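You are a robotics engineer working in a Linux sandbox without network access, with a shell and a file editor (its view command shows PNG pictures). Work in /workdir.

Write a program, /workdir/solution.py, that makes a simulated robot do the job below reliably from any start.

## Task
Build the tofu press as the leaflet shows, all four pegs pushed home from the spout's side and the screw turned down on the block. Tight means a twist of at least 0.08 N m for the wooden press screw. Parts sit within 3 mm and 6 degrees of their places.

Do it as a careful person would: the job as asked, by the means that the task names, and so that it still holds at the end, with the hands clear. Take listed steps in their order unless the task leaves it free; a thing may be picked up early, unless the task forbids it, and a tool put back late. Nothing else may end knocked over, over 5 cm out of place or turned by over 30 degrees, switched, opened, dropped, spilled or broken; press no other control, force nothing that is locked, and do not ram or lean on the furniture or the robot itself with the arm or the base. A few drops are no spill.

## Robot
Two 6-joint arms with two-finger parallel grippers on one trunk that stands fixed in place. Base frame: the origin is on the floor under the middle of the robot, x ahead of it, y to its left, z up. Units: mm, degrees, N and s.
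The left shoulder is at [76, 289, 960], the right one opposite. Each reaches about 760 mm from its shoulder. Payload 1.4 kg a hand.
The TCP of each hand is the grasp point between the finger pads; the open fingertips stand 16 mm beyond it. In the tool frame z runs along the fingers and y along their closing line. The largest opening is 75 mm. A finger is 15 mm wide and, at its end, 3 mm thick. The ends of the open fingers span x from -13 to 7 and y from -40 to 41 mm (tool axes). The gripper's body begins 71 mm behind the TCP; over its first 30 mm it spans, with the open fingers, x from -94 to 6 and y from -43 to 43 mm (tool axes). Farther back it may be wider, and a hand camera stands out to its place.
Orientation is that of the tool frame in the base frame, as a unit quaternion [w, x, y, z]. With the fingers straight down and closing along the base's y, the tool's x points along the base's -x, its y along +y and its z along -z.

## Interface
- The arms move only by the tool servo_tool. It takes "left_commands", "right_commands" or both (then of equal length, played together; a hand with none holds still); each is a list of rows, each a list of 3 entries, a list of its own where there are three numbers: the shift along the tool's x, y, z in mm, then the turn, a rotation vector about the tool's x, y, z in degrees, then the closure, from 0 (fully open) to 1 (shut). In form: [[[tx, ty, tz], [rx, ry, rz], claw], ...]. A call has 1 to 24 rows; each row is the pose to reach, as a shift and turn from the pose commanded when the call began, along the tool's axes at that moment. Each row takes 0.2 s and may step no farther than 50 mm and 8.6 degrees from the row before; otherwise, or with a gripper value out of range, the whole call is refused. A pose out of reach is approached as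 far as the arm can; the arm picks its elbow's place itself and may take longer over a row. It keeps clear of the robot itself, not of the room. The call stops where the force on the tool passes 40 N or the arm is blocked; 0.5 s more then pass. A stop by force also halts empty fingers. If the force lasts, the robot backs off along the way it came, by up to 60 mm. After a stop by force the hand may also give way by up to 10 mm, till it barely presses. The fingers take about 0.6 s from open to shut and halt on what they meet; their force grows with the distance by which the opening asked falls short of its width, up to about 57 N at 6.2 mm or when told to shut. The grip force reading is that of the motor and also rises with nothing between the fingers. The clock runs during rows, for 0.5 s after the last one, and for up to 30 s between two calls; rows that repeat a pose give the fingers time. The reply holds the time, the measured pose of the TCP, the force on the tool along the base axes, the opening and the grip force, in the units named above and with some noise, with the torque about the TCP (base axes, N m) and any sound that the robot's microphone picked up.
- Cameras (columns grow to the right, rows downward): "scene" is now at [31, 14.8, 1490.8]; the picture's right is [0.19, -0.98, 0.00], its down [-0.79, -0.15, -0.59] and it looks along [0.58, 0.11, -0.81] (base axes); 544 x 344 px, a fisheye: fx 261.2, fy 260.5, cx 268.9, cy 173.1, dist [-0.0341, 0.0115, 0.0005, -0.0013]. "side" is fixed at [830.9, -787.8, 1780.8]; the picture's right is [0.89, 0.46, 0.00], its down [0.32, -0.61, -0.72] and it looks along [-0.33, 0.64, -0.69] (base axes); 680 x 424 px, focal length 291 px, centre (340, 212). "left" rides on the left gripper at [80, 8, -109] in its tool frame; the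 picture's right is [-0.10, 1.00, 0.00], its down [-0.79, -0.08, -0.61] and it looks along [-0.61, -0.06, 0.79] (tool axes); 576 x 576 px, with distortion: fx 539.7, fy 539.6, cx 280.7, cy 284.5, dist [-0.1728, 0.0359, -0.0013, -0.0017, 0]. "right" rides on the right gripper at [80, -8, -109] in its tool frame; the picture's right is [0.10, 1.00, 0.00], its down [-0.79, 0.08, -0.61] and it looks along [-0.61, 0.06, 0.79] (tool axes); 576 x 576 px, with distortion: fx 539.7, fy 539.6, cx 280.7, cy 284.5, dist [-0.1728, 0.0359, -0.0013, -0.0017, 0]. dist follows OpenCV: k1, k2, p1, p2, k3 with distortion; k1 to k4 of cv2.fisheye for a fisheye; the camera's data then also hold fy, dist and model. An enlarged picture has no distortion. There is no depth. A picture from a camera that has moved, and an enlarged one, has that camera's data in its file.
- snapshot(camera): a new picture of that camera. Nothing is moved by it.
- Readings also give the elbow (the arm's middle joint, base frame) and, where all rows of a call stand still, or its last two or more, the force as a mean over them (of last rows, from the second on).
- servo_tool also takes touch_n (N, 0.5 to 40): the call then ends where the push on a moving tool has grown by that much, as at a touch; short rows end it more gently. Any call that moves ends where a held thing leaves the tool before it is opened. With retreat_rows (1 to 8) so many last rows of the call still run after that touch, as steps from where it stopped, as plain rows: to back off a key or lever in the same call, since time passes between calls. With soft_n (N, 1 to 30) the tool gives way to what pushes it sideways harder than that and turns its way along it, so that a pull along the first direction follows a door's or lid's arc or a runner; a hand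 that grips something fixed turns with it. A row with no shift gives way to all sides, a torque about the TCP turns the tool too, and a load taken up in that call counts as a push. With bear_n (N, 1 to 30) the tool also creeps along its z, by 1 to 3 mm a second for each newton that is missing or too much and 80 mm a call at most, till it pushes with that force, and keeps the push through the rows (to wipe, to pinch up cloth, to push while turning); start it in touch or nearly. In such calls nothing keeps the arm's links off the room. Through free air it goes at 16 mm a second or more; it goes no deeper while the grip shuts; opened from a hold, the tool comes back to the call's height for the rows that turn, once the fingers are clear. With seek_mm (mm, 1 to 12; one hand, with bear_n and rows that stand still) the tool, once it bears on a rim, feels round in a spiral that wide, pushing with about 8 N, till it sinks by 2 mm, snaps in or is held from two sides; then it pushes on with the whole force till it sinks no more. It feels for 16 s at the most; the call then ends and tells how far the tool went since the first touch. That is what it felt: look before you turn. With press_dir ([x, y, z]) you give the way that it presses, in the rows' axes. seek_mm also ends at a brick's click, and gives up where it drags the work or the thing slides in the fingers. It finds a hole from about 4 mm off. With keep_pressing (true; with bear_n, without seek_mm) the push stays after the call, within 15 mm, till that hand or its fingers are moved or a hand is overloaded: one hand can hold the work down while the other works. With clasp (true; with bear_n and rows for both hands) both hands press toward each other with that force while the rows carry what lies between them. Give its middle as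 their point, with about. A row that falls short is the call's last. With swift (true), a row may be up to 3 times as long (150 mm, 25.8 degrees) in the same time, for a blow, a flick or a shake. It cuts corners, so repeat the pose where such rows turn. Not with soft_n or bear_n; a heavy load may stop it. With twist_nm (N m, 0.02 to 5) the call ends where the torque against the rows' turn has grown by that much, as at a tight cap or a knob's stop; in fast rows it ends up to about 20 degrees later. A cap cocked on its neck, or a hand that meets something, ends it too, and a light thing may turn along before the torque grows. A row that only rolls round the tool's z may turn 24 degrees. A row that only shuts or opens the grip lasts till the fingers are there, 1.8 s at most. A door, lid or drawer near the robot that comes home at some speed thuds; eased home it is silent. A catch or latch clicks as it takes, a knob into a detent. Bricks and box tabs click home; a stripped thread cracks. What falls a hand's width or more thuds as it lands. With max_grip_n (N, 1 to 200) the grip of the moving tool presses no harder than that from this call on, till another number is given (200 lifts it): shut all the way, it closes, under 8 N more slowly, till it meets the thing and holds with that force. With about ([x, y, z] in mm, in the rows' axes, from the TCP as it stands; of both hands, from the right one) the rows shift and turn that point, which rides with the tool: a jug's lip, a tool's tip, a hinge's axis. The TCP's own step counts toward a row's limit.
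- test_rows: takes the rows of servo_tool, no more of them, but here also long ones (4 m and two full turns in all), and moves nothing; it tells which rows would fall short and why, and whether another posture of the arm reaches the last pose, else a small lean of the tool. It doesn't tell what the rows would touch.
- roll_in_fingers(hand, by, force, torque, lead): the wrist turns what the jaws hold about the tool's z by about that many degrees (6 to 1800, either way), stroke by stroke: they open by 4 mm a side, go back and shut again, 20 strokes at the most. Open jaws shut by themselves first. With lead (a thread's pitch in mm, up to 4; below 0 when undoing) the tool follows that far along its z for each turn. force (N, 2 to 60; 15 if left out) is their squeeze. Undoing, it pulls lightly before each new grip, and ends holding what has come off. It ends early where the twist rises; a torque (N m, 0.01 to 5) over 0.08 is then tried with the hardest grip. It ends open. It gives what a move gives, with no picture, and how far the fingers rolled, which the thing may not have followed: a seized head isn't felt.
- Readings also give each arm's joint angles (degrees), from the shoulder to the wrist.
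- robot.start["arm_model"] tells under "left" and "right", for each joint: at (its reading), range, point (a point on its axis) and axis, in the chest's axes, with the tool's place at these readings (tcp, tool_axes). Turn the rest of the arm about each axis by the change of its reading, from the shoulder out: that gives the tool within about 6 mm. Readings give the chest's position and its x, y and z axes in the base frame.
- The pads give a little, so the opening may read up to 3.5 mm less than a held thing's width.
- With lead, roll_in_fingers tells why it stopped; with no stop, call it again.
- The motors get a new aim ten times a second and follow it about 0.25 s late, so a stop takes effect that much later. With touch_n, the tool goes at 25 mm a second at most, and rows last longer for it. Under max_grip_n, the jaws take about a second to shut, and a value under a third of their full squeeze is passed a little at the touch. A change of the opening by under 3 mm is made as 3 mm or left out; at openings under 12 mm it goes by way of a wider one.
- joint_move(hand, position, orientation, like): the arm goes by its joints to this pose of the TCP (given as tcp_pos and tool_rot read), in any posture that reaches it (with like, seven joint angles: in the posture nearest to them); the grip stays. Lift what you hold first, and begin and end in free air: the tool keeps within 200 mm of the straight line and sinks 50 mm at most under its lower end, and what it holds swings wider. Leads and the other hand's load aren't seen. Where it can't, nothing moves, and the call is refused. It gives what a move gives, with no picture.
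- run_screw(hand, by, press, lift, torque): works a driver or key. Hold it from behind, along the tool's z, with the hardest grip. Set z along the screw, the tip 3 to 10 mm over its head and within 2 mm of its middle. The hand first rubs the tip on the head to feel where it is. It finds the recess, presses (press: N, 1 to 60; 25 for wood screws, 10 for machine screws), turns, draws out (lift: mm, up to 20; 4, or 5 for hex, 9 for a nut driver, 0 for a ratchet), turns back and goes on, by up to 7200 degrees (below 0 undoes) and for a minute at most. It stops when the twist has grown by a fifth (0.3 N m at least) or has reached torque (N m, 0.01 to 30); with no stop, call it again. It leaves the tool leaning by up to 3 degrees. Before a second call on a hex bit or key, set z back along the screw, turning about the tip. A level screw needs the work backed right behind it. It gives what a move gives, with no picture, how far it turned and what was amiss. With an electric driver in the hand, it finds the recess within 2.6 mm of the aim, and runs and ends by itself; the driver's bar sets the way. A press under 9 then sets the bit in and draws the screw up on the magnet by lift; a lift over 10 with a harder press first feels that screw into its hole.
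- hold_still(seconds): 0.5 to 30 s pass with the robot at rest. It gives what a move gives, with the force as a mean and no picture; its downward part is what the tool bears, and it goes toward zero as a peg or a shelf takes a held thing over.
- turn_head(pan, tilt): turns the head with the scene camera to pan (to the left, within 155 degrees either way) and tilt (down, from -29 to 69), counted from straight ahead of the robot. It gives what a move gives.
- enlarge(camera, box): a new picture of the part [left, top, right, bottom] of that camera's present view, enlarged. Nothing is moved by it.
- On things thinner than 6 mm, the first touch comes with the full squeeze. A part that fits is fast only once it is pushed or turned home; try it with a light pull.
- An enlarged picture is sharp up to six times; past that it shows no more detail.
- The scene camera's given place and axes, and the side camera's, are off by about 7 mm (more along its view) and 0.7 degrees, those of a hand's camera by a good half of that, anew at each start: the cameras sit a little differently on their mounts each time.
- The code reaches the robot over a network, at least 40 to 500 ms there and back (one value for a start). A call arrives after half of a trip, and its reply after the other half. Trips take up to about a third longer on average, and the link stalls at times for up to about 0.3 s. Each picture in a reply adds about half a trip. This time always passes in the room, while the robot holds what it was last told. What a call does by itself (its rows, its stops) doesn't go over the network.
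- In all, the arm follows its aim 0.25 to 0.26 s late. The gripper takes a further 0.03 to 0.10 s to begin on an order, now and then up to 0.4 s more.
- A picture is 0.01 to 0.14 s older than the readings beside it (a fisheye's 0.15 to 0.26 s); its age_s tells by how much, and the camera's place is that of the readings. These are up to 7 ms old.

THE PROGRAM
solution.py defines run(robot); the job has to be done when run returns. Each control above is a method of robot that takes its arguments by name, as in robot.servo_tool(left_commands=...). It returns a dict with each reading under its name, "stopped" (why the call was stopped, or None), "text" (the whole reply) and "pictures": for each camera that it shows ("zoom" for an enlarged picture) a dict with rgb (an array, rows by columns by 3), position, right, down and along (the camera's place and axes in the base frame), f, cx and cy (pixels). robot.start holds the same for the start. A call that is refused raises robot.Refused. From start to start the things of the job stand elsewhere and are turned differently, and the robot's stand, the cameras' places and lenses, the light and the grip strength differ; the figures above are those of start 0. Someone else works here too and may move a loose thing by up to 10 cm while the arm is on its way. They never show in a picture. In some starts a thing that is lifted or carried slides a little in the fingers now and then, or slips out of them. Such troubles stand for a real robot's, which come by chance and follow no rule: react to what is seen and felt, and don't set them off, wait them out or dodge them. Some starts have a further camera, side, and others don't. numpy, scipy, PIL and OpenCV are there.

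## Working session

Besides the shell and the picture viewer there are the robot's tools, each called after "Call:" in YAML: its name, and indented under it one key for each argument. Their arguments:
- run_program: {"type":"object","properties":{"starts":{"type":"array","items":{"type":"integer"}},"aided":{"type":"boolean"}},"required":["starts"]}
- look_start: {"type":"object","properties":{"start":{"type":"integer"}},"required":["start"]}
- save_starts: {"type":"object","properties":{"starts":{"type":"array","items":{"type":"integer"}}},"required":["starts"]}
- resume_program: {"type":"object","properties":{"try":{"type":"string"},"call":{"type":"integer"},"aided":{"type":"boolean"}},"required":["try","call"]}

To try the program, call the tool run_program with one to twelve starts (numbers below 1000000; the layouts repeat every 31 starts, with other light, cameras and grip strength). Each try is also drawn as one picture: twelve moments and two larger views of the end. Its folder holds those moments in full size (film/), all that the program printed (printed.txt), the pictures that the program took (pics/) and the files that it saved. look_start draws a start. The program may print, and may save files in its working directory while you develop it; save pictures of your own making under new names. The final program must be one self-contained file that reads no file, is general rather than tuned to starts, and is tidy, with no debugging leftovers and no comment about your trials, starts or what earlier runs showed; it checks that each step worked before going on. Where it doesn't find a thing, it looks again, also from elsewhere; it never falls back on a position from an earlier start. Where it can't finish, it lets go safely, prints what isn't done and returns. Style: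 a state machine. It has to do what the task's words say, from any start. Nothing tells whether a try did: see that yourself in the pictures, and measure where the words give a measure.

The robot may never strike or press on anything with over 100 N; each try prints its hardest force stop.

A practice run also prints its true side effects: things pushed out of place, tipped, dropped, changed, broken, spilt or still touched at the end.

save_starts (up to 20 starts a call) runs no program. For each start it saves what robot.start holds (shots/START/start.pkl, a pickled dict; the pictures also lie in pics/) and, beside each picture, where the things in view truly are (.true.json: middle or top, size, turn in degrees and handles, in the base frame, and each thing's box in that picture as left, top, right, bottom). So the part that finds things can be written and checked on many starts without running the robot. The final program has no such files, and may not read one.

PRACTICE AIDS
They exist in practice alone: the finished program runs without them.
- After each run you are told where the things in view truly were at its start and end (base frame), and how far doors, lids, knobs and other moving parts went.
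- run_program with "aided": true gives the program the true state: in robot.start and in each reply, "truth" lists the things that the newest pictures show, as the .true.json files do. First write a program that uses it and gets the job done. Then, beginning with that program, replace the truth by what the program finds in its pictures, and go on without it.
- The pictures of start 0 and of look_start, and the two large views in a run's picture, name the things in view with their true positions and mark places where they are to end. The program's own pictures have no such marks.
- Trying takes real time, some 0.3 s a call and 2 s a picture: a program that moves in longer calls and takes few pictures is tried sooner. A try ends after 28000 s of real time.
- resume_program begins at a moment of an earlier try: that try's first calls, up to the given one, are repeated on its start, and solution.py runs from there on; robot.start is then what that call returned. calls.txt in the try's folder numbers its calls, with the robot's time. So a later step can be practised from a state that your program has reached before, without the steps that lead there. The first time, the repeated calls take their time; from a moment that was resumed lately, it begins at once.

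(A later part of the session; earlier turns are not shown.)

```bash
cd /workdir; cat src/55_world*; cat src/20_parts*
```

```text
# ---------------------------------------------------------------- the robot's picture of the room

class Part(Node):
    """One thing of the kit. It rests on the table, rides in a hand or sits in the press, as its parent tells."""

    def __init__(self, belief, kind, table):
        super().__init__(belief, kind.name, np.eye(4), table, kind.shape)
        self.kind, self.known, self.step, self.twin = kind, False, None, np.eye(4)
        self.grudges, self.origin = 0.0, None

    @property
    def middle(self):
        return carry(self.world(), self.kind.centre)

    @property
    def carried(self):
        return self.parent.name in ("left", "right")

    @property
    def least(self):
        """The score from which a picture bears the part out; dark and glossy wood shows its edges poorly."""
        return {"red": 0.26, "green": 0.36}.get(self.shape.tint, 0.4)

    @property
    def slack(self):
        """How far the part may have strayed without anything having been felt."""
        if self.carried:
            return [4, 0.1, 4, 0.5, 7, 0.5]
        tilt = 0.1 if self.name == "base" else 3
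        return [2.0] * 6 if self.step else [4, 4, tilt / 6, tilt, tilt, 1.5 + tilt]

    def shake(self, doubt):
        """Add doubt, with turns about the part's middle, or about the pinch that holds it."""
        self.loosen(doubt, np.zeros(3) if self.carried else carry(self.pose, self.kind.centre))


class World:
    COUNTS = {"long board": 2, "end board": 2, "upright": 2, "peg": 4}
    SEEN, SURE = 0.36, 0.52

    def __init__(self, robot):
        self.robot, self.belief = robot, Belief()
        self.table = Node(self.belief, "table", frame((0, 0, 740)))
        self.table.loosen([0, 0, 12, 0, 0, 0])
        self.head = Eye(self.belief, "head", np.eye(4))
        self.plan_eye = Eye(self.belief, "plan", np.eye(4), self.head)
        self.parts = [Part(self.belief, kind, self.table) for kind in KINDS for _ in range(self.COUNTS.get(kind.name, 1))]
        self.trays, self.base = self.parts[:2], self.parts[2]
        self.leaflet = Fixture(leaflet_room(0), self.table, frame((Survey.FAR, 0, 0)))
        self.arms = [Arm(self, "left", -1), Arm(self, "right", 1)]
        self.edge, self.top, self.clearings, self.changed = vec(0, 0), None, np.zeros((0, 3)), False
        self.sizes = {name: data["rgb"].shape[1::-1] for name, data in robot.start["pictures"].items()}
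        self.lens = {key: robot.start["pictures"]["scene"][key] for key in ("f", "cx", "cy", "dist")}
        self.rng = np.random.default_rng(0)

    def servo(self, **arguments):
        reply = self.robot.servo_tool(**arguments)
        for arm in self.arms:
            arm.read(reply)
        return reply

    def known(self):
        return [part for part in self.parts if part.known]

    def lying(self):
        """The parts that lie about loose."""
        return [part for part in self.parts[3:] if part.known and part.parent is self.table]

    def obstacles(self, part=None):
        return [body for body in self.known() if body is not part and not body.carried] + [self.leaflet]

    def holder(self, step):
        """The part that sits in a step's place, if any."""
        return next((part for part in self.parts if part.step is step), None)

    def seat(self, step, base=None):
        """Where a step's part belongs, given where the parts that take it truly sit."""
        place, hosts = step.place, [(self.holder(other), other, point) for other, point in step.hosts]
        if hosts and all(part for part, _, _ in hosts):
            ideal = np.array([point for _, _, point in hosts])
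            real = np.array([carry(part.pose @ inverse(part.twin) @ inverse(other.place), point) for part, other, point in hosts])
            yaw = (heading(real[-1] - real[0]) - heading(ideal[-1] - ideal[0]) + 180) % 360 - 180
            place = shifted(turned(place, yaw * EZ), (real - ideal).mean(0) * (1 - np.abs(step.way)))
        return (self.base.world() if base is None else base) @ place

    def left(self, part):
        """How far a part that has entered its place is from home."""
        return -(inverse(self.seat(part.step)) @ part.world())[:3, 3] @ part.step.way

    def astray(self, part):
        """Whether a fitted part is clearly off its place; a peg or the screw may still be on its way in."""
        off, way = inverse(self.seat(part.step)) @ part.world() @ inverse(part.twin), part.step.way
        shifts = carry(off, part.kind.probes) - part.kind.probes
        proud = np.abs(shifts @ way).max() * (part.name not in ("peg", "screw"))
        return max(proud, length(shifts.mean(0) * (1 - np.abs(way)))) > 4.2 or way @ off[:3, :3] @ way < np.cos(np.radians(8))

    def headroom(self):
        """How far the screw's tip is over the block."""
        return (self.holder(STEPS[-1]).pose - self.holder(BLOCK_STEP).pose)[2, 3] - BLOCK.hi[2]

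    def loose(self, part, known):
        """Take it that a part is neither held nor fitted."""
        part.put(part.world(), np.ones(6), self.table)
        part.known, part.step = known, None

    def level(self, spots, part=None):
        """Height of what a thing would rest on at some spots: the table, a tray or the base's plate."""
        heights = np.full(len(spots), self.table.pose[2, 3])
        for body, half, top in [(tray, tray.shape.hi[:2], 7) for tray in self.trays] + [(self.base, (85, 155), 26 + FEET)]:
            if body.known and body is not part and part not in self.parts[:3]:
                heights += top * (np.abs(carry(inverse(body.world()), spots)[:, :2]) < half).all(1)
        return heights

    def perch(self, part, pose):
        """How far the racks on the left tray raise a part that has fallen flat across them."""
        blocks = carry(inverse(pose) @ self.trays[0].world(), RACK_BLOCKS)
        flat = part not in self.parts[:3] and np.ptp(part.shape.corners @ pose[2, :3]) < 25
        return RACK_HEIGHT * (flat and (part.shape.distance(blocks) < -2).sum() > 1)

    def lay(self, part, pose, shift, rot):
        """Take it that a part rests about here, on whatever lies under its middle. Off its rail, a peg's tip sinks."""
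        spot = carry(pose, part.kind.centre)
        corners = self.level(carry(pose, part.shape.corners), part)
        spot[2] = self.level(spot[None], part)[0]
        up = np.abs(pose[2, :3]).argmax()
        R = turn(np.degrees(np.cross(pose[:3, up] * np.sign(pose[2, up]), EZ))) @ pose[:3, :3]
        loose = 1 if np.ptp(corners) < 1 and part.name not in ("peg", "screw") else 8 if np.ptp(corners) < 1 else 25
        pose = part.kind.resting(R, spot)
        if self.perch(part, pose):
            pose, loose = shifted(pose, RACK_HEIGHT * EZ), 25
        if part.name == "peg" and up:
            shank = carry(inverse(self.trays[0].world()) @ pose, np.outer((30, 40, 50, 60), EX))[:, :2]
            if not ((shank > RAIL[0, :2] - 5) & (shank < RAIL[1, :2] + 5)).all(1).any():
                pose = turned(pose, PEG_DROOP * np.cross(EZ, pose[:3, 0]), carry(pose, 20 * EX))
        part.put(pose, [shift, shift, 0.1 * loose, 0.12 * loose, 0.12 * loose, rot], self.table,
                 carry(inverse(self.table.pose) @ pose, part.kind.centre))

    def spacing(self, part, pose, bodies):
        """How far a part in this pose would be from the nearest of some bodies."""
        return self.clearance(carry(pose, part.kind.balls[:, :3])[None], part.kind.balls[:, 3], bodies)[0]

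    def overlap(self, part, pose):
        """How deep a part in this pose would reach into the other parts."""
        bodies = [body for body in self.known() if part not in body.chain() and body not in self.trays]
        return -self.spacing(part, pose, bodies) * (part not in self.trays)

    def clearance(self, centres, radii, bodies, enough=20.0):
        """For each of some sets of balls, its distance from the nearest of the bodies."""
        points = centres.reshape(-1, 3)
        radii = np.broadcast_to(radii, centres.shape[:2]).ravel()
        best = np.full(len(points), enough)
        lo, hi = points.min(0) - radii.max() - enough, points.max(0) + radii.max() + enough
        for body in bodies:
            T = body.world()
            corners = carry(T, body.shape.corners)
            if (corners.min(0) < hi).all() and (corners.max(0) > lo).all():
                local = carry(inverse(T), points)
                near = np.flatnonzero(np.maximum(body.shape.lo - local, local - body.shape.hi).max(1) < radii + enough)
                best[near] = np.minimum(best[near], body.shape.distance(local[near]) - radii[near])
        return best.reshape(len(centres), -1).min(1)

    def study(self, tiles):
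        """Check the known parts against the head's pictures, and search them for the others."""
        survey = Survey(self, tiles)
        for last in (False, True):
            for part in [self.base] + self.trays + self.parts[3:]:
                if part.known and part.parent is self.table:
                    worth = survey.worth(part, [body for body in self.known() if body is not part])
                    part.known = worth > {"green": 0.35, "red": 0.5}.get(part.shape.tint, 0.65)
                if not part.known:
                    survey.find(part, last and self.top is not None and part not in self.parts[:3])
                if part is self.trays[1] and self.top is None:
                    rear = np.mean([tray.pose[0, 3] for tray in self.trays]) + 178
                    self.leaflet = Fixture(leaflet_room(rear - self.base.pose[0, 3]), self.table, frame(self.base.pose[:3, 3]))
        for tray in self.trays:
            survey.polish(tray)
        fit = Fit(self.belief, survey.picture, self.known())
        fit.refine([2.5, 1.5])
        fit.keep()
        self.edge, self.top, self.clearings, self.changed = survey.front(), survey.outline(), survey.clearings(), False

    def aim_head(self):
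        self.robot.turn_head(pan=0, tilt=52)
        self.head.put(camera_pose(self.robot.snapshot(camera="scene")["pictures"]["scene"]), [7, 7, 9, 0.7, 0.7, 0.7])

    def head_picture(self, point, half):
        """A part of the head's view about a point, reaching so many of its pixels to each side."""
        local, lens = carry(inverse(self.head.pose), point), self.lens
        angle = np.arctan2(length(local[:2]), local[2])
        pixel = vec(lens["cx"], lens["cy"]) + lens["f"] * angle * (1 + lens["dist"][0] * angle ** 2) * unit(local[:2])
        x, y = np.clip(pixel, half, vec(*self.sizes["scene"]) - half).astype(int).tolist()
        return self.robot.enlarge(camera="scene", box=[x - half, y - half, x + half, y + half])["pictures"]["zoom"]

    def survey(self):
        self.study([self.head_picture(vec(440, y, self.table.pose[2, 3]), 74) for y in (-480, -160, 160, 480)])

    def picture(self, arm, focus):
        if arm is None:
            return Picture(self.head_picture(focus, 45), self.head)
        data = self.robot.enlarge(camera=arm.name, box=[0, 0, *self.sizes[arm.name]])["pictures"]["zoom"]
        arm.note(camera_pose(data) @ inverse(arm.mount))
        return Picture(data, arm.eye)

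    def _fitted(self, picture, bodies, covers, watch, tries):
        """The best of some fits of the belief to a picture; the belief is left in that fit's state.

        If watched parts or the base still fit poorly after the usual tries, two more allow for their having strayed.
        """
        singles = [part for part in self.known() if part in bodies and (part in watch or part.carried)]
        before, best, suspects = self.belief.save(), (-1, None, None), []
        for attempt in range(tries + 2):
            self.belief.restore(before)
            wide = attempt >= tries
            for part in suspects * wide:
                part.shake(part.slack)
            fit = Fit(self.belief, picture, bodies, covers)
            if 1 < attempt != tries:
                fit.jump(self.rng)
            if attempt != 1:
                for group in [[body for body in bodies if body not in singles]] + [[part] for part in singles]:
                    fit.search(group)
            fit.refine([12, 8, 5, 3.5, 2.2, 1.5] if attempt > 1 or fit.spread > 25 else [6, 4, 2.5, 1.5])
            merit = fit.merit(singles) - 0.06 * wide
            if merit > best[0]:
                best = merit, fit, self.belief.save()
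                suspects = [part for part, score in fit.scores().items() if score < self.SURE and part in [*watch, self.base]]
            if not suspects and (best[0] > 0.58 or attempt >= tries - 1):
                break
        self.belief.restore(best[2])
        return best[1]

    def look(self, arm=None, focus=None, watch=(), fingers=False, tries=3):
        """Take a picture with a hand or the head and learn from it. Watched parts may have shifted a little.

        Returns, for each body that should show, how well the picture bears it out.
        """
        picture = self.picture(arm, focus)
        covers = [cover for other in self.arms for cover in other.covers if other is not arm or cover in arm.covers[:3]]
        if fingers:
            arm.eye.tones += picture.tones(self.clearings)
            fit = self._fitted(picture, arm.fingers, [], [], tries)
            if fit.total() > 0.4:
                fit.keep()
        bodies, before = self.known(), self.belief.save()
        fit = self._fitted(picture, bodies, covers, watch, tries)
        scores = fit.scores()
        doubtful = [body for body in scores if scores[body] < body.least]
        self.changed |= any(arm and body in self.parts[2:] and body.parent is self.table and fit.count[body] > 40
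                            and scores[body] < 0.6 * body.least for body in doubtful)
        if doubtful:
            self.belief.restore(before)
            fit = self._fitted(picture, [body for body in bodies if body not in doubtful], covers + doubtful, watch, 2)
        if fit.total() > 0.42:
            fit.keep()
            return scores
        self.belief.restore(before)
        return dict.fromkeys(scores, 0.0)

    def inspect(self):
        """Look at the press with the head. The latest parts count as loose again if they are not in their places."""
        fitted = [part for part in map(self.holder, STEPS) if part]
        latest = [part for part in fitted if part.kind is fitted[-1].kind]
        pegs = [part for part in fitted if part.name == "peg"]
        for part in fitted:
            part.shake([1.5 if part in pegs else 0.4, 0.4, 0.1 if part.name in ("block", "screw") else 0.6, 0.4, 0.4, 0.4])
        views = [self.look(None, carry(self.base.world(), vec(0, y, 90)), watch=latest + pegs) for y in (-70, 70)]
        for part in latest:
            score = max((view[part] for view in views if part in view), default=self.SURE)
            if score < 0.7 * self.SEEN or score > self.SEEN and self.astray(part):
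                self.loose(part, score > self.SEEN)

    def suppose(self, part, step, least):
        """Try whether a part that is missing has found a step's place by itself."""
        screw = part.name == "screw"
        for yaw, left in itertools.product(range(0, 180, 30), (0, -8)) if screw else [(0, short) for short in step.shorts]:
            part.put(turned(self.seat(step) @ step.pose(left), yaw * EZ), 1 + 2 * np.append(np.abs(step.way), 4 * screw * EZ), self.base)
            part.known, part.step, part.twin = True, step, np.eye(4)
            score = self.look(None, part.middle, watch=[part]).get(part, 0)
            if score > least and not self.astray(part):
                return
            self.loose(part, score > self.SURE)
            if part.known:
                return


# ---------------------------------------------------------------- the kit
# Each part's frame has z up as it sits in the finished press, x away from the spout
# and y along the base. A peg's x runs from its head to its tip.

BOTH = (-1, 1)
GROOVE_X, SLOT_Y, SOCKET_Y = 46.0, 71.0, 125.0
BASE_WEIGHT, FEET, PITCH, PEG_DROOP = 11.0, 3.0, 2.0, 5.0
CAMERA = vec(80, 0, -109)

BASE = Shape(
    "honey",
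    add=[box(85, 155, (0, 26)), box((-108, -85), 13, (6, 19))]
    + [box(20.7, (s * 100.3, s * 149.7), (26, 59)) for s in BOTH],
    cut=[box((s * 39.3, s * 52.7), 95.7, (18, 26)) for s in BOTH]
    + [box(10.7, (s * 107.3, s * 142.7), (18, 59)) for s in BOTH] + [box((-108, 30), 6, (12, 26))],
    rims=[(0, vec(-20.7, s * SOCKET_Y, 43), 4.6, -1) for s in BOTH])
LONG_BOARD = Shape(
    "pale", add=[box(6, 95, (0, 68))], cut=[box(6, (s * 64.3, s * 77.7), (37, 68)) for s in BOTH],
    rims=[(0, vec(6 * s, y, z), 1.7, s) for s in BOTH for y in (-45, -15, 15, 45) for z in (26.3, 46.3)])
END_BOARD = Shape(
    "pale", add=[box(70, 6, (0, 60))], cut=[box((s * 39.3, s * 52.7), 6, (0, 30)) for s in BOTH],
    rims=[(1, vec(x, 6 * s, z), 1.7, s) for s in BOTH for x in (-20, 0, 20) for z in (18.2, 38.2)])
GRATE = Shape("brown", add=[box(39, 64, (0, 16))], cut=[box((s * 7, s * 27), 50, (0, 16)) for s in BOTH])
LID = Shape("pale", add=[box(39, 64, (0, 12)), box(10, 45, (12, 50))],
            rods=[(2, vec(0, 0, 50), 6, 5, 5), (2, vec(0, 0, 56), 3, 5, 3.5)])
BLOCK = Shape("red", rods=[(2, vec(0, 0, 0), 26, 22.6, 22.6)])
UPRIGHT = Shape("brown", add=[box(10, 17, (0, 109)), box(10, 11, (109, 158))],
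                rims=[(0, vec(10 * s, 0, z), 4.7, s) for s in BOTH for z in (25, 136)])
BEAM = Shape("brown", add=[box(21, 150, (0, 22))], cut=[box(10.7, (s * 113.3, s * 136.7), (0, 22)) for s in BOTH],
             rims=[(2, vec(0, 0, 11 + 11 * s), 9.4, s) for s in BOTH])
PEG = Shape("red", rods=[(0, vec(0.5, 0, 0), 19.5, 8.6, 8.6), (0, vec(20, 0, 0), 44, 4.1, 4.1),
                         (0, vec(64, 0, 0), 6, 4.1, 2.7)])
SCREW = Shape("red", add=[box(9, 29, (44, 64))], rounding=3.0,
              rods=[(2, vec(0, 0, 0), 4, 6, 8), (2, vec(0, 0, 4), 40, 8, 8)])


def tray(half):
    return ([box(165, half, (0, 7))] + [box((s * 160.5, s * 165), half, (7, 10)) for s in BOTH]
            + [box(165, (s * (half - 4.5), s * half), (7, 10)) for s in BOTH])


RAIL = box((-98, -88), (-45, 119), (7, 11.1))
RACKS = [(x, 42.3 + s * 25) for x in (-30, 25) for s in BOTH] + [(x, s * 50 - 3) for x in (80, 135) for s in BOTH]
RACK_BLOCKS, RACK_HEIGHT = np.array([(x + s * 11.35, y, 13) for x, y in RACKS for s in BOTH]), 14.0
LEFT_TRAY = Shape(
    "green", add=tray(132.5) + [box((-125, -89), (-105.5, -69.5), (7, 26.3)), RAIL]
    + [box((x + s * 7.7, x + s * 15), (y - 9, y + 9), (7, 21)) for x, y in RACKS for s in BOTH],
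    rims=[(2, vec(-107, -87.4, 26.3), 9.8, 1)])
RIGHT_TRAY = Shape("green", add=tray(127.5))


def leaflet_room(wings):
    """The room that the leaflet may take up behind the base's first place; beside the base it begins farther back."""
    return Shape("paper", add=[box((front + 0.2 * z, 320), half, (z, z + 50))
                               for z in range(0, 300, 50) for front, half in ((108, 170), (max(wings, 108), 240))])


class Finger(Shape):
    """A wedge whose pad is the plane y = 0 and which thickens toward one side."""
    PROFILE = np.array([(-52, -92, 24.0), (-42, -69, 20.3), (-31, -49, 15.8), (-10, -27, 7.5), (3, -16, 5.2), (16, -5, 2.6)])
    OUTLINE = np.array([(6.95, 22.87, -48.05), (6.9, 15.34, -29.98), (6.78, 7.61, -11.28), (6.52, 4.52, 6.94),
                        (6.84, 2.6, 16.09), (6.19, 0.03, 15.93), (-4.15, 0.01, 15.92), (-16.35, 0.05, 2.72),
                        (-26.76, 0.72, -8.88), (-43.4, 1.86, -27.2)])

    def __init__(self, side):
        z, back, thick = self.PROFILE.T
        levels = np.linspace(z[0], z[-1], 13)
        add = [box((np.interp(a, z, back), 7), (0, side * np.interp(a, z, thick)), (a, b))
               for a, b in zip(levels, levels[1:])]
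        super().__init__("finger", add + [box((-94, 9), (0, side * 25), (-71, z[0]))])
        line, rows = self.OUTLINE * (1, side, 1), []
        for a, b in zip(line, line[1:]):
            share = np.arange(0.75, length(b - a), self.STEP)[:, None] / length(b - a)
            outward = unit(np.cross(a - CAMERA, b - a)) * side
            rows.append(self._rows(a + share * (b - a), unit(b - a), outward, outward, 1))
        self.edges = np.vstack(rows)

    def outline(self, eye):
        return self.edges.copy()


FINGERS = [Finger(side) for side in BOTH]
PALM = Shape("finger", add=[box((-94, 11), 60, (-110, -60))])
CUFFS = {side: Shape("finger", rods=[(2, vec(-44, 0, -250), 160, 34, 34)],
                     add=[box((-10, 35), (4 * side, -8 * side), (-123, -113)), box((35, 72), (0, -12 * side), (-123, -113)),
                          box((72, 102), (5 * side, -22 * side), (-134, -104))]) for side in BOTH}
WRIST = Shape("finger", add=[box((-104, 30), 36, 36)])
WRIST_BALLS = np.array([(-80, 13 * s, 13 * t, 26) for s in BOTH for t in BOTH] + [(-50, 0, 0, 40), (0, 0, -74, 42)], float)
LIMB = Shape("finger", rods=[(2, vec(0, 0, -35), 330, 42, 42)])


@functools.lru_cache(64)
def hand_balls(width):
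    """Balls (centre and radius, in the tool's frame) that stand for a hand with this opening."""
    z, back, thick = Finger.PROFILE.T
    balls = []
    for level in (14.7, 10, 5, 0, -6, -13, -21, -30, -40):
        rear, radius = np.interp(level, z, back), np.interp(level, z, thick) / 2
        for x in np.linspace(rear + radius, 7 - radius, int((7 - rear) / (5 + radius)) + 2):
            balls += [(x, s * (width / 2 + radius), level, radius) for s in BOTH]
    balls += [(x, s * (width / 2 + 11), -60, 15) for x in (-84, -62, -42, -22, -2) for s in BOTH]
    balls += [(x, y, -84, 18) for x in (-82, -56, -30, -5) for y in (-32, 0, 32)]
    balls += [(-44, 0, level, 40) for level in (-115, -150, -185, -220)]
    return np.array(balls + [(20, 0, -115, 26), (50, 0, -120, 28), (86, -12, -118, 30), (86, 12, -118, 30)])


class Kind:
    """A shape with its weight, the axes that may be up when it rests, its symmetry and the places to grip it.

    A pinch is (point, closing axis, width); the hand may come to it from any side that the part leaves free.
    """

    def __init__(self, name, shape, ups=(EZ,), spin=(2, 1), weight=0.0, pinches=(), depths=(0, 6, 11), yaws=range(0, 360, 10)):
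        self.name, self.shape, self.weight, self.pinches, self.depths = name, shape, weight, pinches, depths
        self.centre = (shape.lo + shape.hi) / 2
        axis, count = spin
        self.turns = np.array([turned(np.eye(4), EYE[axis] * 360 * k / count, self.centre) for k in range(count)])
        self.attitudes, self.balls = self._attitudes(ups, yaws), self._fill(shape)
        self.probes = shape.corners if count < 3 else self.centre + (shape.corners[[0, -1]] - self.centre) * EYE[axis]

    def _attitudes(self, ups, yaws):
        """The rotations that bring one of these axes up, less those that look like an earlier one."""
        found = []
        for up, yaw in itertools.product(ups, yaws):
            R = turn(yaw * EZ) @ turn(np.degrees(np.arccos(up[2])) * unit(np.cross(up, EZ) + 1e-8 * EX))
            twins = (R @ self.turns[:, :3, :3])[:, None]
            if not found or np.abs(twins - found).max((2, 3)).min() > 0.14 * (len(self.turns) > 2) + 1e-3:
                found.append(R)
        return found

    def leanings(self):
        """Attitudes in which a fallen part may be propped up: rolled about its length, or with an end raised."""
        thin, wide, long = EYE[np.argsort(self.shape.hi - self.shape.lo)]
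        ups = [turn(roll * long) @ thin for roll in range(0, 360, 15)]
        ups += [turn(roll * long) @ turn(pitch * wide) @ thin for roll in (0, 180) for pitch in (-28, -14, 14, 28)]
        return self._attitudes(unit(np.array(ups)), range(0, 360, 10))

    @staticmethod
    def _fill(shape):
        """Balls that stand for the part: large ones inside it, and points along its edges."""
        grid = np.stack(np.meshgrid(*[np.linspace(a + 4, b - 4, int((b - a) / 9) + 2) for a, b in zip(shape.lo, shape.hi)]), -1)
        inner = np.c_[grid.reshape(-1, 3), -shape.distance(grid.reshape(-1, 3))]
        inner, rim = inner[inner[:, 3] > 3], shape.edges[shape.edges[:, 13] % 7 == 0, :3]
        return np.vstack([inner[::len(inner) // 60 + 1], np.c_[rim, np.zeros(len(rim))]])

    def resting(self, R, spot):
        """The pose in which the part rests in this attitude with its middle over a spot."""
        low = ((self.shape.corners - self.centre) @ R[2]).min() - FEET * (self.shape is BASE)
        return frame(spot - low * EZ - R @ self.centre, R)

    def apart(self, a, b):
        """How far the part's corners are from one pose to another, or to the nearest that looks like it."""
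        corners = np.c_[self.shape.corners, np.ones(8)].T
        return np.abs((a @ self.turns - b) @ corners).max((1, 2)).min()

    def steady(self, R):
        """Whether the part may be left in this attitude."""
        return self.name in ("long board", "end board", "upright", "beam") and R[2, 2] > -0.5 or R[2] @ self.attitudes[0][2] > 0.9

    def grips(self):
        """Tool poses in the part's frame, with the width and the drawback of each; a peg's head is not to hide its shank."""
        poses, widths, costs = [], [], []
        for point, axis, width in self.pinches:
            balls = hand_balls(width + 7)
            for sign, angle, depth in itertools.product(BOTH, range(0, 360, 10), self.depths):
                along = turn(EYE[axis] * angle)[:, (axis + 1) % 3]
                T = frame(point - depth * along, np.c_[np.cross(sign * EYE[axis], along), sign * EYE[axis], along])
                if all((self.shape.distance(carry(T, balls[:, :3] - back * EZ)) - balls[:, 3]).min() > 1 for back in (0, 12, 25)):
                    end_on = np.degrees(np.arccos(-unit(carry(T, CAMERA) - point)[0])) if self.shape is PEG else 90
                    poses.append(T)
                    widths.append(width)
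                    costs.append(0.12 * depth + 0.015 * length(point - self.centre) + 5 * (width > 60)
                                 + 4 * max(1 - (end_on / 26) ** 2, 0))
        return np.array(poses), np.array(widths), np.array(costs)


SQUARE = range(-24, 25, 3)
KINDS = [
    Kind("left tray", LEFT_TRAY, yaws=SQUARE),
    Kind("right tray", RIGHT_TRAY, yaws=SQUARE),
    Kind("base", BASE, pinches=[(vec(0, s * SOCKET_Y, 46), 1, 49.4) for s in BOTH], yaws=SQUARE),
    Kind("beam", BEAM, (EZ, EX), (2, 2), 1.7, [(vec(0, y, 12), 0, 42) for y in (0, 25)] + [(vec(0, 25, 11), 2, 22)]),
    Kind("grate", GRATE, (EZ,), (2, 2), 0.8, [(vec(0, y, 8), 0, 14) for y in (0, 14)] + [(vec(0, 57, 8), 1, 14)]),
    Kind("upright", UPRIGHT, (EX, EY, EZ), (2, 2), 0.6,
         [(vec(0, 0, z), 1, 34) for z in (60, 85)] + [(vec(0, 0, z), 0, 20) for z in (65, 95)]),
    Kind("lid", LID, (EZ,), (2, 2), 1.2, [(vec(0, y, 36), 0, 20) for y in (0, 20)]),
    Kind("long board", LONG_BOARD, (EZ, EX, -EZ), (2, 2), 0.9,
         [(vec(0, 86.35, 55), 1, 17.3), (vec(0, 0, 52), 0, 12), (vec(0, 35, 52), 0, 12), (vec(0, 0, 34), 2, 68)]),
    Kind("end board", END_BOARD, (EZ, EY, -EZ), (2, 2), 0.55,
         [(vec(x, 0, 46), 1, 12) for x in (0, 18)] + [(vec(61.35, 0, 12), 0, 17.3), (vec(0, 0, 30), 2, 60)]),
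    Kind("screw", SCREW, (EX, EZ, -EZ), (2, 2), 0.2, [(vec(0, 0, 54), 1, 57), (vec(0, 0, 54), 0, 17)]),
    Kind("block", BLOCK, (EZ,), (2, 18), 0.3, [(vec(0, 0, 14), 0, 45.2)]),
    Kind("peg", PEG, (EZ, EX), (0, 24), 0.05, [(vec(11, 0, 0), 1, 16)], (11, 13.5))]
KIND = {kind.name: kind for kind in KINDS}
```

```bash
cd /workdir; cat src/60_plan*
```

```text
# ---------------------------------------------------------------- the leaflet's steps

class Step:
    """One part's place in the press, and how it gets there.

    It enters so many mm (depth) before its seat. With a lean (degrees toward x and toward y), one corner goes
    in first, well inside the opening (inset), and is then led to the walls. Hosts are (earlier step, point):
    the place follows where those parts truly are at these points. Gates are depths at which it meets more edges;
    at the crossing, its slots meet those of its hosts.
    """

    def __init__(self, kind, at, depth, corner=(0, 0), lean=(0, 0), inset=(0, 0), hosts=(), gates=(), crossing=0, way=-EZ):
        self.kind, self.place, self.depth, self.crossing, self.way = KIND[kind], frame(at), depth, crossing, way
        self.corner, self.lean, self.inset, self.hosts, self.gates = vec(*corner), vec(*lean), vec(*inset), hosts, gates
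        self.signs = list(itertools.product(*[BOTH if angle else (1,) for angle in lean]))
        self.turns = frames(np.zeros(3), about(2, np.arange(0, 360, 20))) if kind == "screw" else self.kind.turns
        self.tip, self.shorts = (vec(70, 0, 0), (0, 12, depth - 22)) if kind == "peg" else (vec(0, 0, 0), (0,))
        self.tips = np.array([self.tip + np.append(self.corner * signs, 0) for signs in itertools.product(BOTH, BOTH)])

    def pose(self, left, signs=(1, 1), inset=0.0, lean=0.0):
        """The part's pose relative to its seat with so many mm left to go, and these shares of inset and lean."""
        toward_x, toward_y = lean * self.lean * signs
        T = turned(np.eye(4), (-toward_y, toward_x, 0), np.append(self.corner * signs, 0))
        return shifted(T, np.append(-inset * self.inset * signs, 0) - left * self.way)

    def hover(self, signs, height=4.0):
        return self.pose(self.depth + height, signs, 1, 1)

    def entry(self, signs):
        """The poses from the hover to where the part is caught in the opening."""
        if not self.lean.any():
            return [self.pose(self.depth - 6)]
        bite = max((self.corner * np.radians(self.lean))[self.lean > 0].min(), 2)
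        return [self.pose(self.depth - bite - down, signs, inset, lean) for down, inset, lean in
                ((0, 1, 1), (2, -0.8, 1), (3, -0.8, 0.55), (4.5, -0.7, 0.15), (5.5, 0, 0))]


def leaflet():
    steps = [Step("long board", (x, 0, 18), 8, (6, 95), (14, 1.5), (3, 2.5)) for x in (GROOVE_X, -GROOVE_X)]
    sides = steps[:2]
    steps += [Step("end board", (0, y, 26), 60, (70, 6), (0, 12), (0, 3), crossing=30,
                   hosts=[(side, vec(side.place[0, 3], y, 70)) for side in sides]) for y in (-SLOT_Y, SLOT_Y)]
    steps += [Step(kind, (0, 0, z), 86 - z, (39, 64), (8, 5), (3, 3)) for kind, z in (("grate", 26), ("lid", 42))]
    steps += [Step("block", (0, 0, 92), 9, hosts=[(steps[-1], vec(0, 0, 96))])]
    posts = [Step("upright", (0, y, 18), 41, (10, 17), (10, 7), (3, 3)) for y in (SOCKET_Y, -SOCKET_Y)]
    steps += posts + [Step("peg", (-40.7, y, 43), 50, gates=(39, 19), way=EX) for y in (-SOCKET_Y, SOCKET_Y)]
    beam = Step("beam", (0, 0, 127), 49, (10.7, 136.7), (10, 0), (-3, 0),
                hosts=[(post, vec(0, post.place[1, 3], 176)) for post in posts])
    steps += [beam] + [Step("peg", (-41, post.place[1, 3], 154), 39, way=EX,
                            hosts=[(post, vec(0, post.place[1, 3], 154))]) for post in posts[::-1]]
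    return steps + [Step("screw", (0, 0, 130.5), 18.5, hosts=[(beam, vec(0, 0, 149))])]


STEPS = leaflet()
BLOCK_STEP = next(step for step in STEPS if step.kind.name == "block")


# ---------------------------------------------------------------- choosing grips and ways

Move = collections.namedtuple("Move", "cost arm part grip width start end signs short", defaults=[0])
Ends = collections.namedtuple("Ends", "costs routes twins")
DOWN, FINGERTIP = np.diag([-1.0, 1, -1]), vec(-4, 0, 16)


class Planner:
    """Finds an arm and a grip that suit both where a part lies and where it is to go."""
    STANDOFF, LIFT, ROOM, RAKE, PEEK = 42.0, 24.0, 18.0, 48.0, 34.0
    AWKWARD = 9.0

    def __init__(self, world):
        self.world, self.daring = world, 0

    def free(self, arm, poses, balls, bodies, enough=8.0):
        """For some tool poses, the distance of the wrist and of balls that ride with the tool from the bodies and the table."""
        centres = np.hstack([spheres[:, :3] @ T[:, :3, :3].transpose(0, 2, 1) + T[:, None, :3, 3]
                             for T, spheres in ((poses, balls), (arm.wrist(poses), WRIST_BALLS))])
        radii = np.append(balls[:, 3], WRIST_BALLS[:, 3])
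        above = centres[..., 2] - self.world.table.pose[2, 3]
        before = np.polyval(self.world.edge, centres[..., 1]) - 20 - centres[..., 0]
        table = np.where(before > 0, np.hypot(before, np.maximum(above, 0)), above) - radii
        return np.minimum(table.min(1), self.world.clearance(centres, radii, bodies, enough))

    def rate(self, arm, part, rest, routes, local, widths, care=0.0):
        """Drawback, by route, twin and grip, of holding a part at rest and along a route of poses.

        An arm that is nearly stretched moves coarsely, which counts by the care that the work needs.
        """
        poses = rest @ local
        stations = [poses, poses @ frame((0, 0, -self.STANDOFF))] + [T @ local for route in routes for T in route]
        stations = np.array(stations)
        q, room = arm.solve(stations)
        tilt = np.degrees(np.arccos(-np.clip(stations[..., 2, 2], -1, 1)))
        costs = 0.2 * np.maximum(18 - room, 0) + 0.04 * np.maximum(tilt - 45, 0) + 0.1 * np.maximum(q[..., 0] - 55, 0)
        costs += care * np.maximum(50 - q[..., 2], 0)
        costs[(room < 6.5 - 1.5 * self.daring) | (tilt > 85) | (q[..., 0] > 88)] = np.inf
        owners = np.repeat(np.arange(len(routes)), [len(route) for route in routes])
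        alive = np.isfinite(costs[:2].max(0)) & np.any([np.isfinite(costs[2:][owners == k].max(0)) for k in range(len(routes))], 0)
        bodies = self.world.obstacles(part)
        for index, station in enumerate(stations):
            if index == 2:
                bodies = [body for body in bodies if part not in body.chain()]
            for width in np.unique(widths):
                chosen = alive & (widths == width) & np.isfinite(costs[index])
                if chosen.any():
                    free = self.free(arm, station[chosen], hand_balls(width + 7 * (index < 2)), bodies)
                    costs[index][chosen] += np.where(free < 0.8 - 1.5 * self.daring, np.inf, 0.5 * np.maximum(5 - free, 0))
            if index < 2:
                alive &= np.isfinite(costs[index])
        costs[:, ~alive] = np.inf
        return np.array([np.vstack([costs[:2], costs[2:][owners == k]]).max(0) for k in range(len(routes))])

    def ends(self, part, rest, routes, turns, wanted=None, care=0.0):
        """For each arm and grip: the least drawback, and the route and twin that have it."""
        grips, widths, _ = part.kind.grips
        costs, choices = np.full((2, len(grips)), np.inf), np.zeros((2, len(grips), 2), int)
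        for k, arm in enumerate(self.world.arms):
            chosen = np.arange(len(grips)) if wanted is None else np.flatnonzero(wanted[k])
            if len(chosen):
                rated = self.rate(arm, part, rest, routes, turns[:, None] @ grips[chosen], widths[chosen], care)
                flat = rated.reshape(-1, len(chosen))
                costs[k, chosen], choices[k, chosen] = flat.min(0), np.transpose(np.unravel_index(flat.argmin(0), rated.shape[:2]))
        return Ends(costs, choices[..., 0], turns[choices[..., 1]])

    def resting(self, part, pose, wanted=None):
        return self.ends(part, pose, [[shifted(pose, self.LIFT * EZ)]], part.kind.turns, wanted)

    def seated(self, part, step, seat, wanted=None, short=0):
        routes = [[seat @ T for T in [step.hover(signs, 14)] + step.entry(signs)[::4]] for signs in step.signs]
        return self.ends(part, seat @ step.pose(short), routes, step.turns, wanted, 0.5 if step.crossing else 0.1)

    def _best(self, part, first, last, end=np.eye(4), signs=(None,)):
        grips, widths, drawbacks = part.kind.grips
        total = first.costs + last.costs + drawbacks + part.grudges
        k, g = np.unravel_index(total.argmin(), total.shape)
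        if np.isinf(total[k, g]):
            return None
        return Move(total[k, g], self.world.arms[k], part, grips[g], widths[g], first.twins[k, g],
                    end @ last.twins[k, g], signs[last.routes[k, g]])

    def direct(self, part, step, seat, first):
        """A move straight into a seat, if there is one. A peg may be left short of it, to be pushed home."""
        moves = {short: self._best(part, first, self.seated(part, step, seat, np.isfinite(first.costs), short), signs=step.signs)
                 for short in step.shorts}
        moves = [move._replace(cost=move.cost + (short / 10) ** 2, short=short) for short, move in moves.items() if move]
        return min(moves, key=lambda move: move.cost, default=None)

    def _handiest(self, part, stations, openings, drawbacks):
        """Among columns of tool poses near a part, the one that an empty hand reaches best: the arm and the column."""
        bodies = self.world.obstacles(part)
        free = np.min([[self.free(arm, poses, hand_balls(opening), bodies) for poses, opening in zip(stations, openings)]
                       for arm in self.world.arms], 1)
        rooms = np.array([arm.solve(stations)[1].min(0) for arm in self.world.arms])
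        costs = np.where((rooms > 5) & (free > 1), 0.2 * np.maximum(22 - rooms, 0) + np.maximum(6 - free, 0) + drawbacks, np.inf)
        if np.isinf(costs.min()):
            raise Trouble(f"the {part.name} is out of reach")
        k, column = np.unravel_index(costs.argmin(), costs.shape)
        return self.world.arms[k], column

    def poke(self, peg):
        """The arm, and the tool's pose in the frame of a peg's seat, whose shut fingertips push the peg home."""
        angles = np.array(list(itertools.product(range(-45, 46, 15), (-24, -12, 0, 12, 24), (50, 60, 70, 80))))
        R = about(0, angles[:, 0]) @ about(2, angles[:, 1]) @ about(1, -angles[:, 2]) @ DOWN
        local = frames(-R @ FINGERTIP, R)
        stations = np.array([self.world.seat(peg.step) @ frame((-back, 0, 0)) @ local for back in (0, 26, 50)])
        arm, column = self._handiest(peg, stations, (0, self.PEEK, self.PEEK), np.abs(angles - (0, 0, 72)) @ (0.01, 0.05, 0.08))
        return arm, local[column]

    def spots(self, part, R, lane, margin):
        """Some free places at which a part could be laid in this attitude, the handiest first."""
        world, kind = self.world, part.kind
        spots = np.array([(x, y, 0.0) for x in range(260, 640, 12) for y in range(-700, 701, 12)])
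        reach = np.abs((kind.shape.corners - kind.centre) @ R.T).max(0)[:2] + margin
        grid = np.array([(x, y, 0) for x in np.linspace(-reach[0], reach[0], int(reach[0] / 5))
                         for y in np.linspace(-reach[1], reach[1], int(reach[1] / 5))])
        grid = grid[kind.shape.distance((grid + 3 * EZ - np.ptp(kind.shape.corners @ R[2]) / 2 * EZ) @ R + kind.centre) < margin + 2]
        spots = spots[[cv2.pointPolygonTest(world.top, (x, y), True) > reach.max() for x, y, _ in spots]]
        spots = spots[(spots[:, 1] + reach[1] < lane[0]) | (spots[:, 1] - reach[1] > lane[1]) | (spots[:, 0] - reach[0] > lane[2])]
        ranges = np.min([np.linalg.norm(spots[:, :2] - arm.root[:2], axis=1) for arm in world.arms], 0)
        noise = world.rng.uniform(0, 160, len(spots))
        spots = spots[np.argsort(np.abs(ranges - 360) + 0.3 * np.linalg.norm((spots - part.middle)[:, :2], axis=1) + noise)]
        spots[:, 2] = world.level(spots)
        spots = spots[np.ptp(world.level((spots[:, None] + grid).reshape(-1, 3)).reshape(len(spots), len(grid)), axis=1) < 1]
        for height in (4, 12):
            if len(spots):
                spots = spots[world.clearance(spots[:, None] + grid + height * EZ, np.zeros(1), world.obstacles(part), 3) > 2]
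        return spots[np.unique(np.int32(np.linspace(0, 1, 16) ** 2 * (len(spots) - 1)))] if len(spots) else spots

    def places(self, part, lane, margin):
        """Free poses in which a part could be laid down, in rounds over its steady attitudes, the handiest first.

        An end board that has fallen flat can only be righted by way of standing it on end.
        """
        attitudes = [R for R in part.kind.attitudes if part.kind.steady(R)]
        if part.name == "end board" and abs(part.world()[2, 1]) > 0.7 and not part.carried:
            attitudes = attitudes[::4] + list(about(2, np.arange(0, 360, 20)) @ about(1, 90))
        present = max(attitudes, key=lambda R: (R @ part.kind.turns[:, :3, :3] * part.world()[:3, :3]).sum((1, 2)).max())
        attitudes = [present] + [R for R in attitudes[::len(attitudes) // 24 + 1] if R is not present]
        for spots in itertools.zip_longest(*[self.spots(part, R, lane, margin) for R in attitudes]):
            yield [part.kind.resting(R, spot) for R, spot in zip(attitudes, spots) if spot is not None]

    def stopover(self, part, onward, lane, first, limit=np.inf):
        """A move to a free place from which one of the onward grips can take the part, with less drawback than a limit."""
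        wanted, found = np.isfinite(first.costs) | (onward + part.kind.grips[2] < limit), []
        for margin in (15, 7):
            for poses in self.places(part, lane, margin):
                for pose in poses:
                    there = self.resting(part, pose, wanted)
                    move = self._best(part, first, there, pose)
                    later = (there.costs + onward + part.kind.grips[2] + part.grudges).min()
                    if move and later < limit:
                        found.append(move._replace(cost=move.cost + later))
                if len(found) > 5 and min(move.cost for move in found) < 8 + len(found) / 10:
                    break
            if found:
                return min(found, key=lambda move: move.cost)
        return None

    def relay(self, part, onward, lane):
        """For each arm and grip, the least drawback of laying a part where one of the onward grips can take it."""
        theres = [self.resting(part, pose).costs for poses in self.places(part, lane, 15) for pose in poses]
        return np.min([there + (there + onward + part.kind.grips[2]).min() for there in theres] + [onward], 0)

    def aside(self, move):
        """A move that lays a part down with the grip that holds it now."""
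        grips = move.part.kind.grips[0]
        costs = np.full((2, len(grips)), np.inf)
        costs[self.world.arms.index(move.arm), (grips == move.grip).all((1, 2))] = 0
        first = Ends(costs, np.zeros(costs.shape, int), np.broadcast_to(np.eye(4), costs.shape + (4, 4)))
        return self.stopover(move.part, costs, self.lane(), first)

    @staticmethod
    def resent(move):
        """Make the grips that are like a failed one less welcome."""
        grips, widths, _ = move.part.kind.grips
        move.part.grudges = move.part.grudges + 2.5 * (widths == move.width) * (grips[:, :3, 2] @ move.grip[:3, 2] > 0.9)

    def rests(self, part):
        """The part as it lies; and a standing board rocked toward the robot, as the fingers will rock it."""
        T = part.world()
        if part.name not in ("long board", "end board") or T[2, 2] < 0.9 or part.parent is not self.world.table:
            return [T]
        axis = T[:3, 1] if part.name == "long board" else T[:3, 0]
        return [T, turned(T, -9 * axis * np.sign(axis[1]), T[:3, 3] + 7 * EZ)]

    def starts(self, part):
        """How each grip could take a part from where it is."""
        for rest in self.rests(part):
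            first = self.resting(part, rest)
            if np.isfinite(first.costs).any():
                break
        return first._replace(twins=inverse(part.world()) @ rest @ first.twins)

    def toward(self, parts, step, berth=None):
        """The next move that brings one of some like parts nearer to a step's place, and the step if that move completes it."""
        seat, firsts = self.world.seat(step, berth), {part: self.starts(part) for part in parts}
        parts = sorted((part for part in parts if np.isfinite(firsts[part].costs).any()), key=lambda part: part.middle[0])
        moves = [self.direct(part, step, seat, firsts[part]) for part in parts if berth is None]
        move = min(filter(None, moves), key=lambda move: move.cost + 0.02 * move.part.middle[0], default=None)
        if parts and (move is None or move.cost > self.AWKWARD):
            onward = np.min([self.seated(parts[0], step, seat, None, short).costs + (short / 10) ** 2 for short in step.shorts], 0)
            lane, limit = self.lane(berth), move.cost - 2.5 if move else np.inf
            for twice, part in [(False, move.part)] if move else itertools.product((False, True), parts):
                detour = self.stopover(part, self.relay(part, onward, lane) if twice else onward, lane, firsts[part], limit)
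                if detour:
                    return detour, None
        return move, step

    def away(self, part, berth):
        """A move that takes a loose part out of the way, to where it can be taken for its step."""
        step = next(step for step in STEPS if step.kind is part.kind and not self.world.holder(step))
        return self.toward([part], step, berth)[0]

    def lane(self, berth=None):
        """What is to stay free for the base: from y to y, and up to which x."""
        x, y = np.array([T[:2, 3] for T in (self.world.base.world(), berth) if T is not None]).T
        return y.min() - 172, y.max() + 172, x.max() + 100

    def berth(self):
        """Where the base is to stand so that an arm reaches all of the press; None if it stands well."""
        world, now = self.world, self.world.base.world()

        def stretch(T):
            return min(length((T[:3, 3] - arm.root)[:2]) for arm in world.arms)

        poses = []
        for y in now[1, 3] + np.arange(-60, 61, 5):
            yaw = np.mean([heading(tray.world()[:3, 0]) for tray in world.trays])
            poses.append(frame((max(np.polyval(world.edge, y) + 100, 462), y, now[2, 3]), turn(yaw * EZ)))
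        balls = world.base.kind.balls
        free = world.clearance(np.array([carry(T, balls[:, :3]) for T in poses]), balls[:, 3], world.trays)
        costs = [5 * max(18 - room, 0) + 0.3 * abs(T[1, 3] - now[1, 3]) + abs(stretch(T) - 470) for T, room in zip(poses, free)]
        best = poses[np.argmin(costs)]
        leeway = 30 if world.holder(STEPS[0]) else 17
        good = max(abs(now[0, 3] - best[0, 3]), stretch(now) - max(stretch(best), 470), 1.5 * abs(gap(now, best)[1][2])) < leeway
        return None if good else best

    def blockers(self, berth):
        """Loose parts in the way of the base and of the hand that draws it, the nearest to the robot first."""
        world = self.world
        sweep = Shape("honey", add=[box((-170, 85), 155, (0, 60))])
        ghosts = [Fixture(sweep, world.table, inverse(world.table.pose) @ between(world.base.world(), berth, share))
                  for share in np.linspace(0, 1.08, 6)]
        return sorted((part for part in world.lying() if world.spacing(part, part.world(), ghosts) < 8), key=lambda part: part.middle[0])

    def neighbours(self, part):
        """Loose parts that crowd a part, the closest first."""
        spacings = {other: self.world.spacing(other, other.world(), [part]) for other in self.world.lying() if other is not part}
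        return sorted((other for other in spacings if spacings[other] < 19), key=spacings.get)

    def haul(self, berth):
        base = self.world.base
        route = [between(base.world(), berth, share) for share in (0.5, 1)]
        first = self.ends(base, base.world(), [route + [berth @ frame((-35, 0, 0))]], base.kind.turns)
        return self._best(base, first, first, berth)

    def hook(self, part):
        """The arm and the tool's pose with which to rake a part nearer, and by how much."""
        world, T, best = self.world, part.world(), (0, None)
        if len(self.rests(part)) > 1 or np.isfinite(self.resting(part, T).costs).any():
            return None
        for arm, axis, tilt in itertools.product(world.arms, [a for a in range(3) if abs(T[2, a]) < 0.5], range(25, 56, 5)):
            toward = unit((arm.root - part.middle) * (1, 1, 0))
            inward = unit(T[:3, axis] * (1, 1, 0)) * np.sign(T[:3, axis] @ toward)
            offsets = carry(T, part.shape.corners) - part.middle
            edge = part.middle + inward * (offsets @ inward).min() + offsets[:, 2].max() * EZ
            R = turn(heading(-inward) * EZ) @ turn(-tilt * EY) @ DOWN
            pose = frame(edge - 5 * inward - R @ vec(7, 0, 16 - 11 / np.cos(np.radians(tilt))), R)
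            ghost = np.array([carry(shifted(T, d * inward), part.kind.balls[:, :3]) for d in range(10, 111, 10)])
            others = [body for body in world.obstacles(part) if body not in world.trays]
            inland = (ghost[..., 0] - np.polyval(world.edge, ghost[..., 1])).min(1) > 40
            tools = np.array([shifted(pose, d * inward) for d in range(0, 111, 10)])
            free = self.free(arm, tools, hand_balls(self.RAKE), world.obstacles(part))
            clear = inland & (world.clearance(ghost, part.kind.balls[:, 3], others) > 9) & (free[1:] > min(free[0], 0) - 1)
            pull = 10 * np.argmin(np.append(clear, False))
            room = arm.solve(np.array([pose, shifted(pose, 40 * EZ), shifted(pose, pull * inward)]))[1].min()
            fits = room > 8 and free[0] > -2 - 1.5 * self.daring
            worth = (inward @ toward) * pull * fits * (1 - tilt / 200 + min(free[0], 5) / 20)
            if worth > max(best[0], 15):
                best = worth, (arm, part, pose, (pull + 6) * inward)
        return best[1]

    def stroke(self, screw):
        """The grip from which the screw can be turned the farthest; the move's end is that turn in degrees."""
        grips, widths, drawbacks = screw.kind.grips
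        sweeps, T, moves = np.arange(0, 151, 10), screw.world(), []
        for arm in self.world.arms:
            routes = [[turned(T, -sweep * EZ)] for sweep in sweeps]
            costs = np.maximum.accumulate(self.rate(arm, screw, T, routes, screw.kind.turns[:, None] @ grips, widths))
            costs += drawbacks + screw.grudges + 1.5 * arm.parked - sweeps[:, None, None] / 18
            s, t, g = np.unravel_index(costs.argmin(), costs.shape)
            moves.append(Move(costs[s, t, g], arm, screw, grips[g], widths[g], screw.kind.turns[t], sweeps[s], None))
        move = min(moves, key=lambda move: move.cost)
        if np.isinf(move.cost) or move.end < 20:
            raise Trouble("the screw is out of reach")
        return move

    def opening(self, move, pose, slack=0.0):
        """The opening that leaves the fingers the most room at a tool pose; behind their tips they may do with less."""
        world, gaps = self.world, np.arange(3.0, 10.1)
        stations = np.array([pose @ frame((0, 0, -back)) for back in (0, 8, 16, 25)])
        bodies = world.obstacles(move.part) + [Fixture(move.part.shape, world.table, inverse(world.table.pose) @ pose @ inverse(move.grip))]
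        hands = [hand_balls(move.width + 2 * g) for g in gaps]
        free = [self.free(move.arm, stations, balls - np.outer(balls[:, 2] < 8, (0, 0, 0, slack)), bodies, 12).min()
                for balls in hands]
        return min(move.width + 2 * gaps[np.argmax(free + 0.15 * gaps)], Arm.OPEN)

    @staticmethod
    def brink(move):
        """How far back from its grip the tool is when the fingertips are just short of the part."""
        backs = np.arange(0, Planner.STANDOFF)
        tips = [vec(x, 0, 16 - back) for back in backs for x in (-5, 7)]
        return backs[np.flatnonzero(move.part.shape.distance(carry(move.grip, np.array(tips))) < 4).max() // 2] + 1

    def _raised(self, arm, q, height):
        """The posture with the tool higher, and drawn in as far as the arm needs."""
        T = shifted(arm.forward(q), height * EZ)
        inward = unit((arm.root - T[:3, 3]) * (1, 1, 0))
        postures, room = arm.solve(np.array([shifted(T, inward * d) for d in range(0, 200, 8)]))
        return postures[np.argmax(room > 4)] if height and room.max() > 4 else q

    def way(self, arm, goal, opening):
        """Postures (raised, maybe drawn back, raised over the goal, the goal) that lead there without touching anything."""
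        first, later = (hand_balls(round(width)) for width in (arm.width, arm.width if arm.held else opening))
        if arm.held:
            first = later = np.vstack([first, np.c_[carry(arm.held.pose, arm.held.kind.balls[:, :3]), arm.held.kind.balls[:, 3]]])
        bodies, heights = self.world.obstacles(arm.held), (0, 20, 45, 75, 110, 160, 220)

        def free(start, end, balls):
            return self.free(arm, arm.forward(np.array([start] + arm.spaced(start, [end], 18, 7))), balls, bodies, self.ROOM + 2)

        ups, costs = [[self._raised(arm, q, h) for h in heights] for q in (arm.q, goal)], []
        for q, raised, balls in zip((arm.q, goal), ups, (first, later)):
            rooms = [free(q, up, balls) for up in raised]
            costs.append([h + 60 * max(min(room[0], self.ROOM) - 2.5 - room.min(), 0) for h, room in zip(heights, rooms)])
        best, balls = (np.inf,), first if later is first else np.vstack([first, later])
        for i, j in sorted(itertools.product(range(len(heights)), repeat=2), key=lambda pair: costs[0][pair[0]] + costs[1][pair[1]]):
            if costs[0][i] + costs[1][j] >= best[0]:
                break
            room = free(ups[0][i], ups[1][j], balls).min()
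            best = min(best, (costs[0][i] + costs[1][j] + 30 * max(self.ROOM - room, 0), i, j, room))
        a, b, room = ups[0][best[1]], ups[1][best[2]], best[3]
        corners = [a, b, goal]
        for back, share in itertools.product((10, 20, 32), (0.5, 0.85, 0.15)):
            via = a + share * (b - a) - vec(0, back, 0, 0, 0, 0)
            if room < 10 and min(arm.linkage.room(via), arm.off_trunk(via)) > 3:
                detour = min(free(a, via, balls).min(), free(via, b, balls).min())
                if detour > room + 1:
                    room, corners = detour, [a, via, b, goal]
        return corners
```

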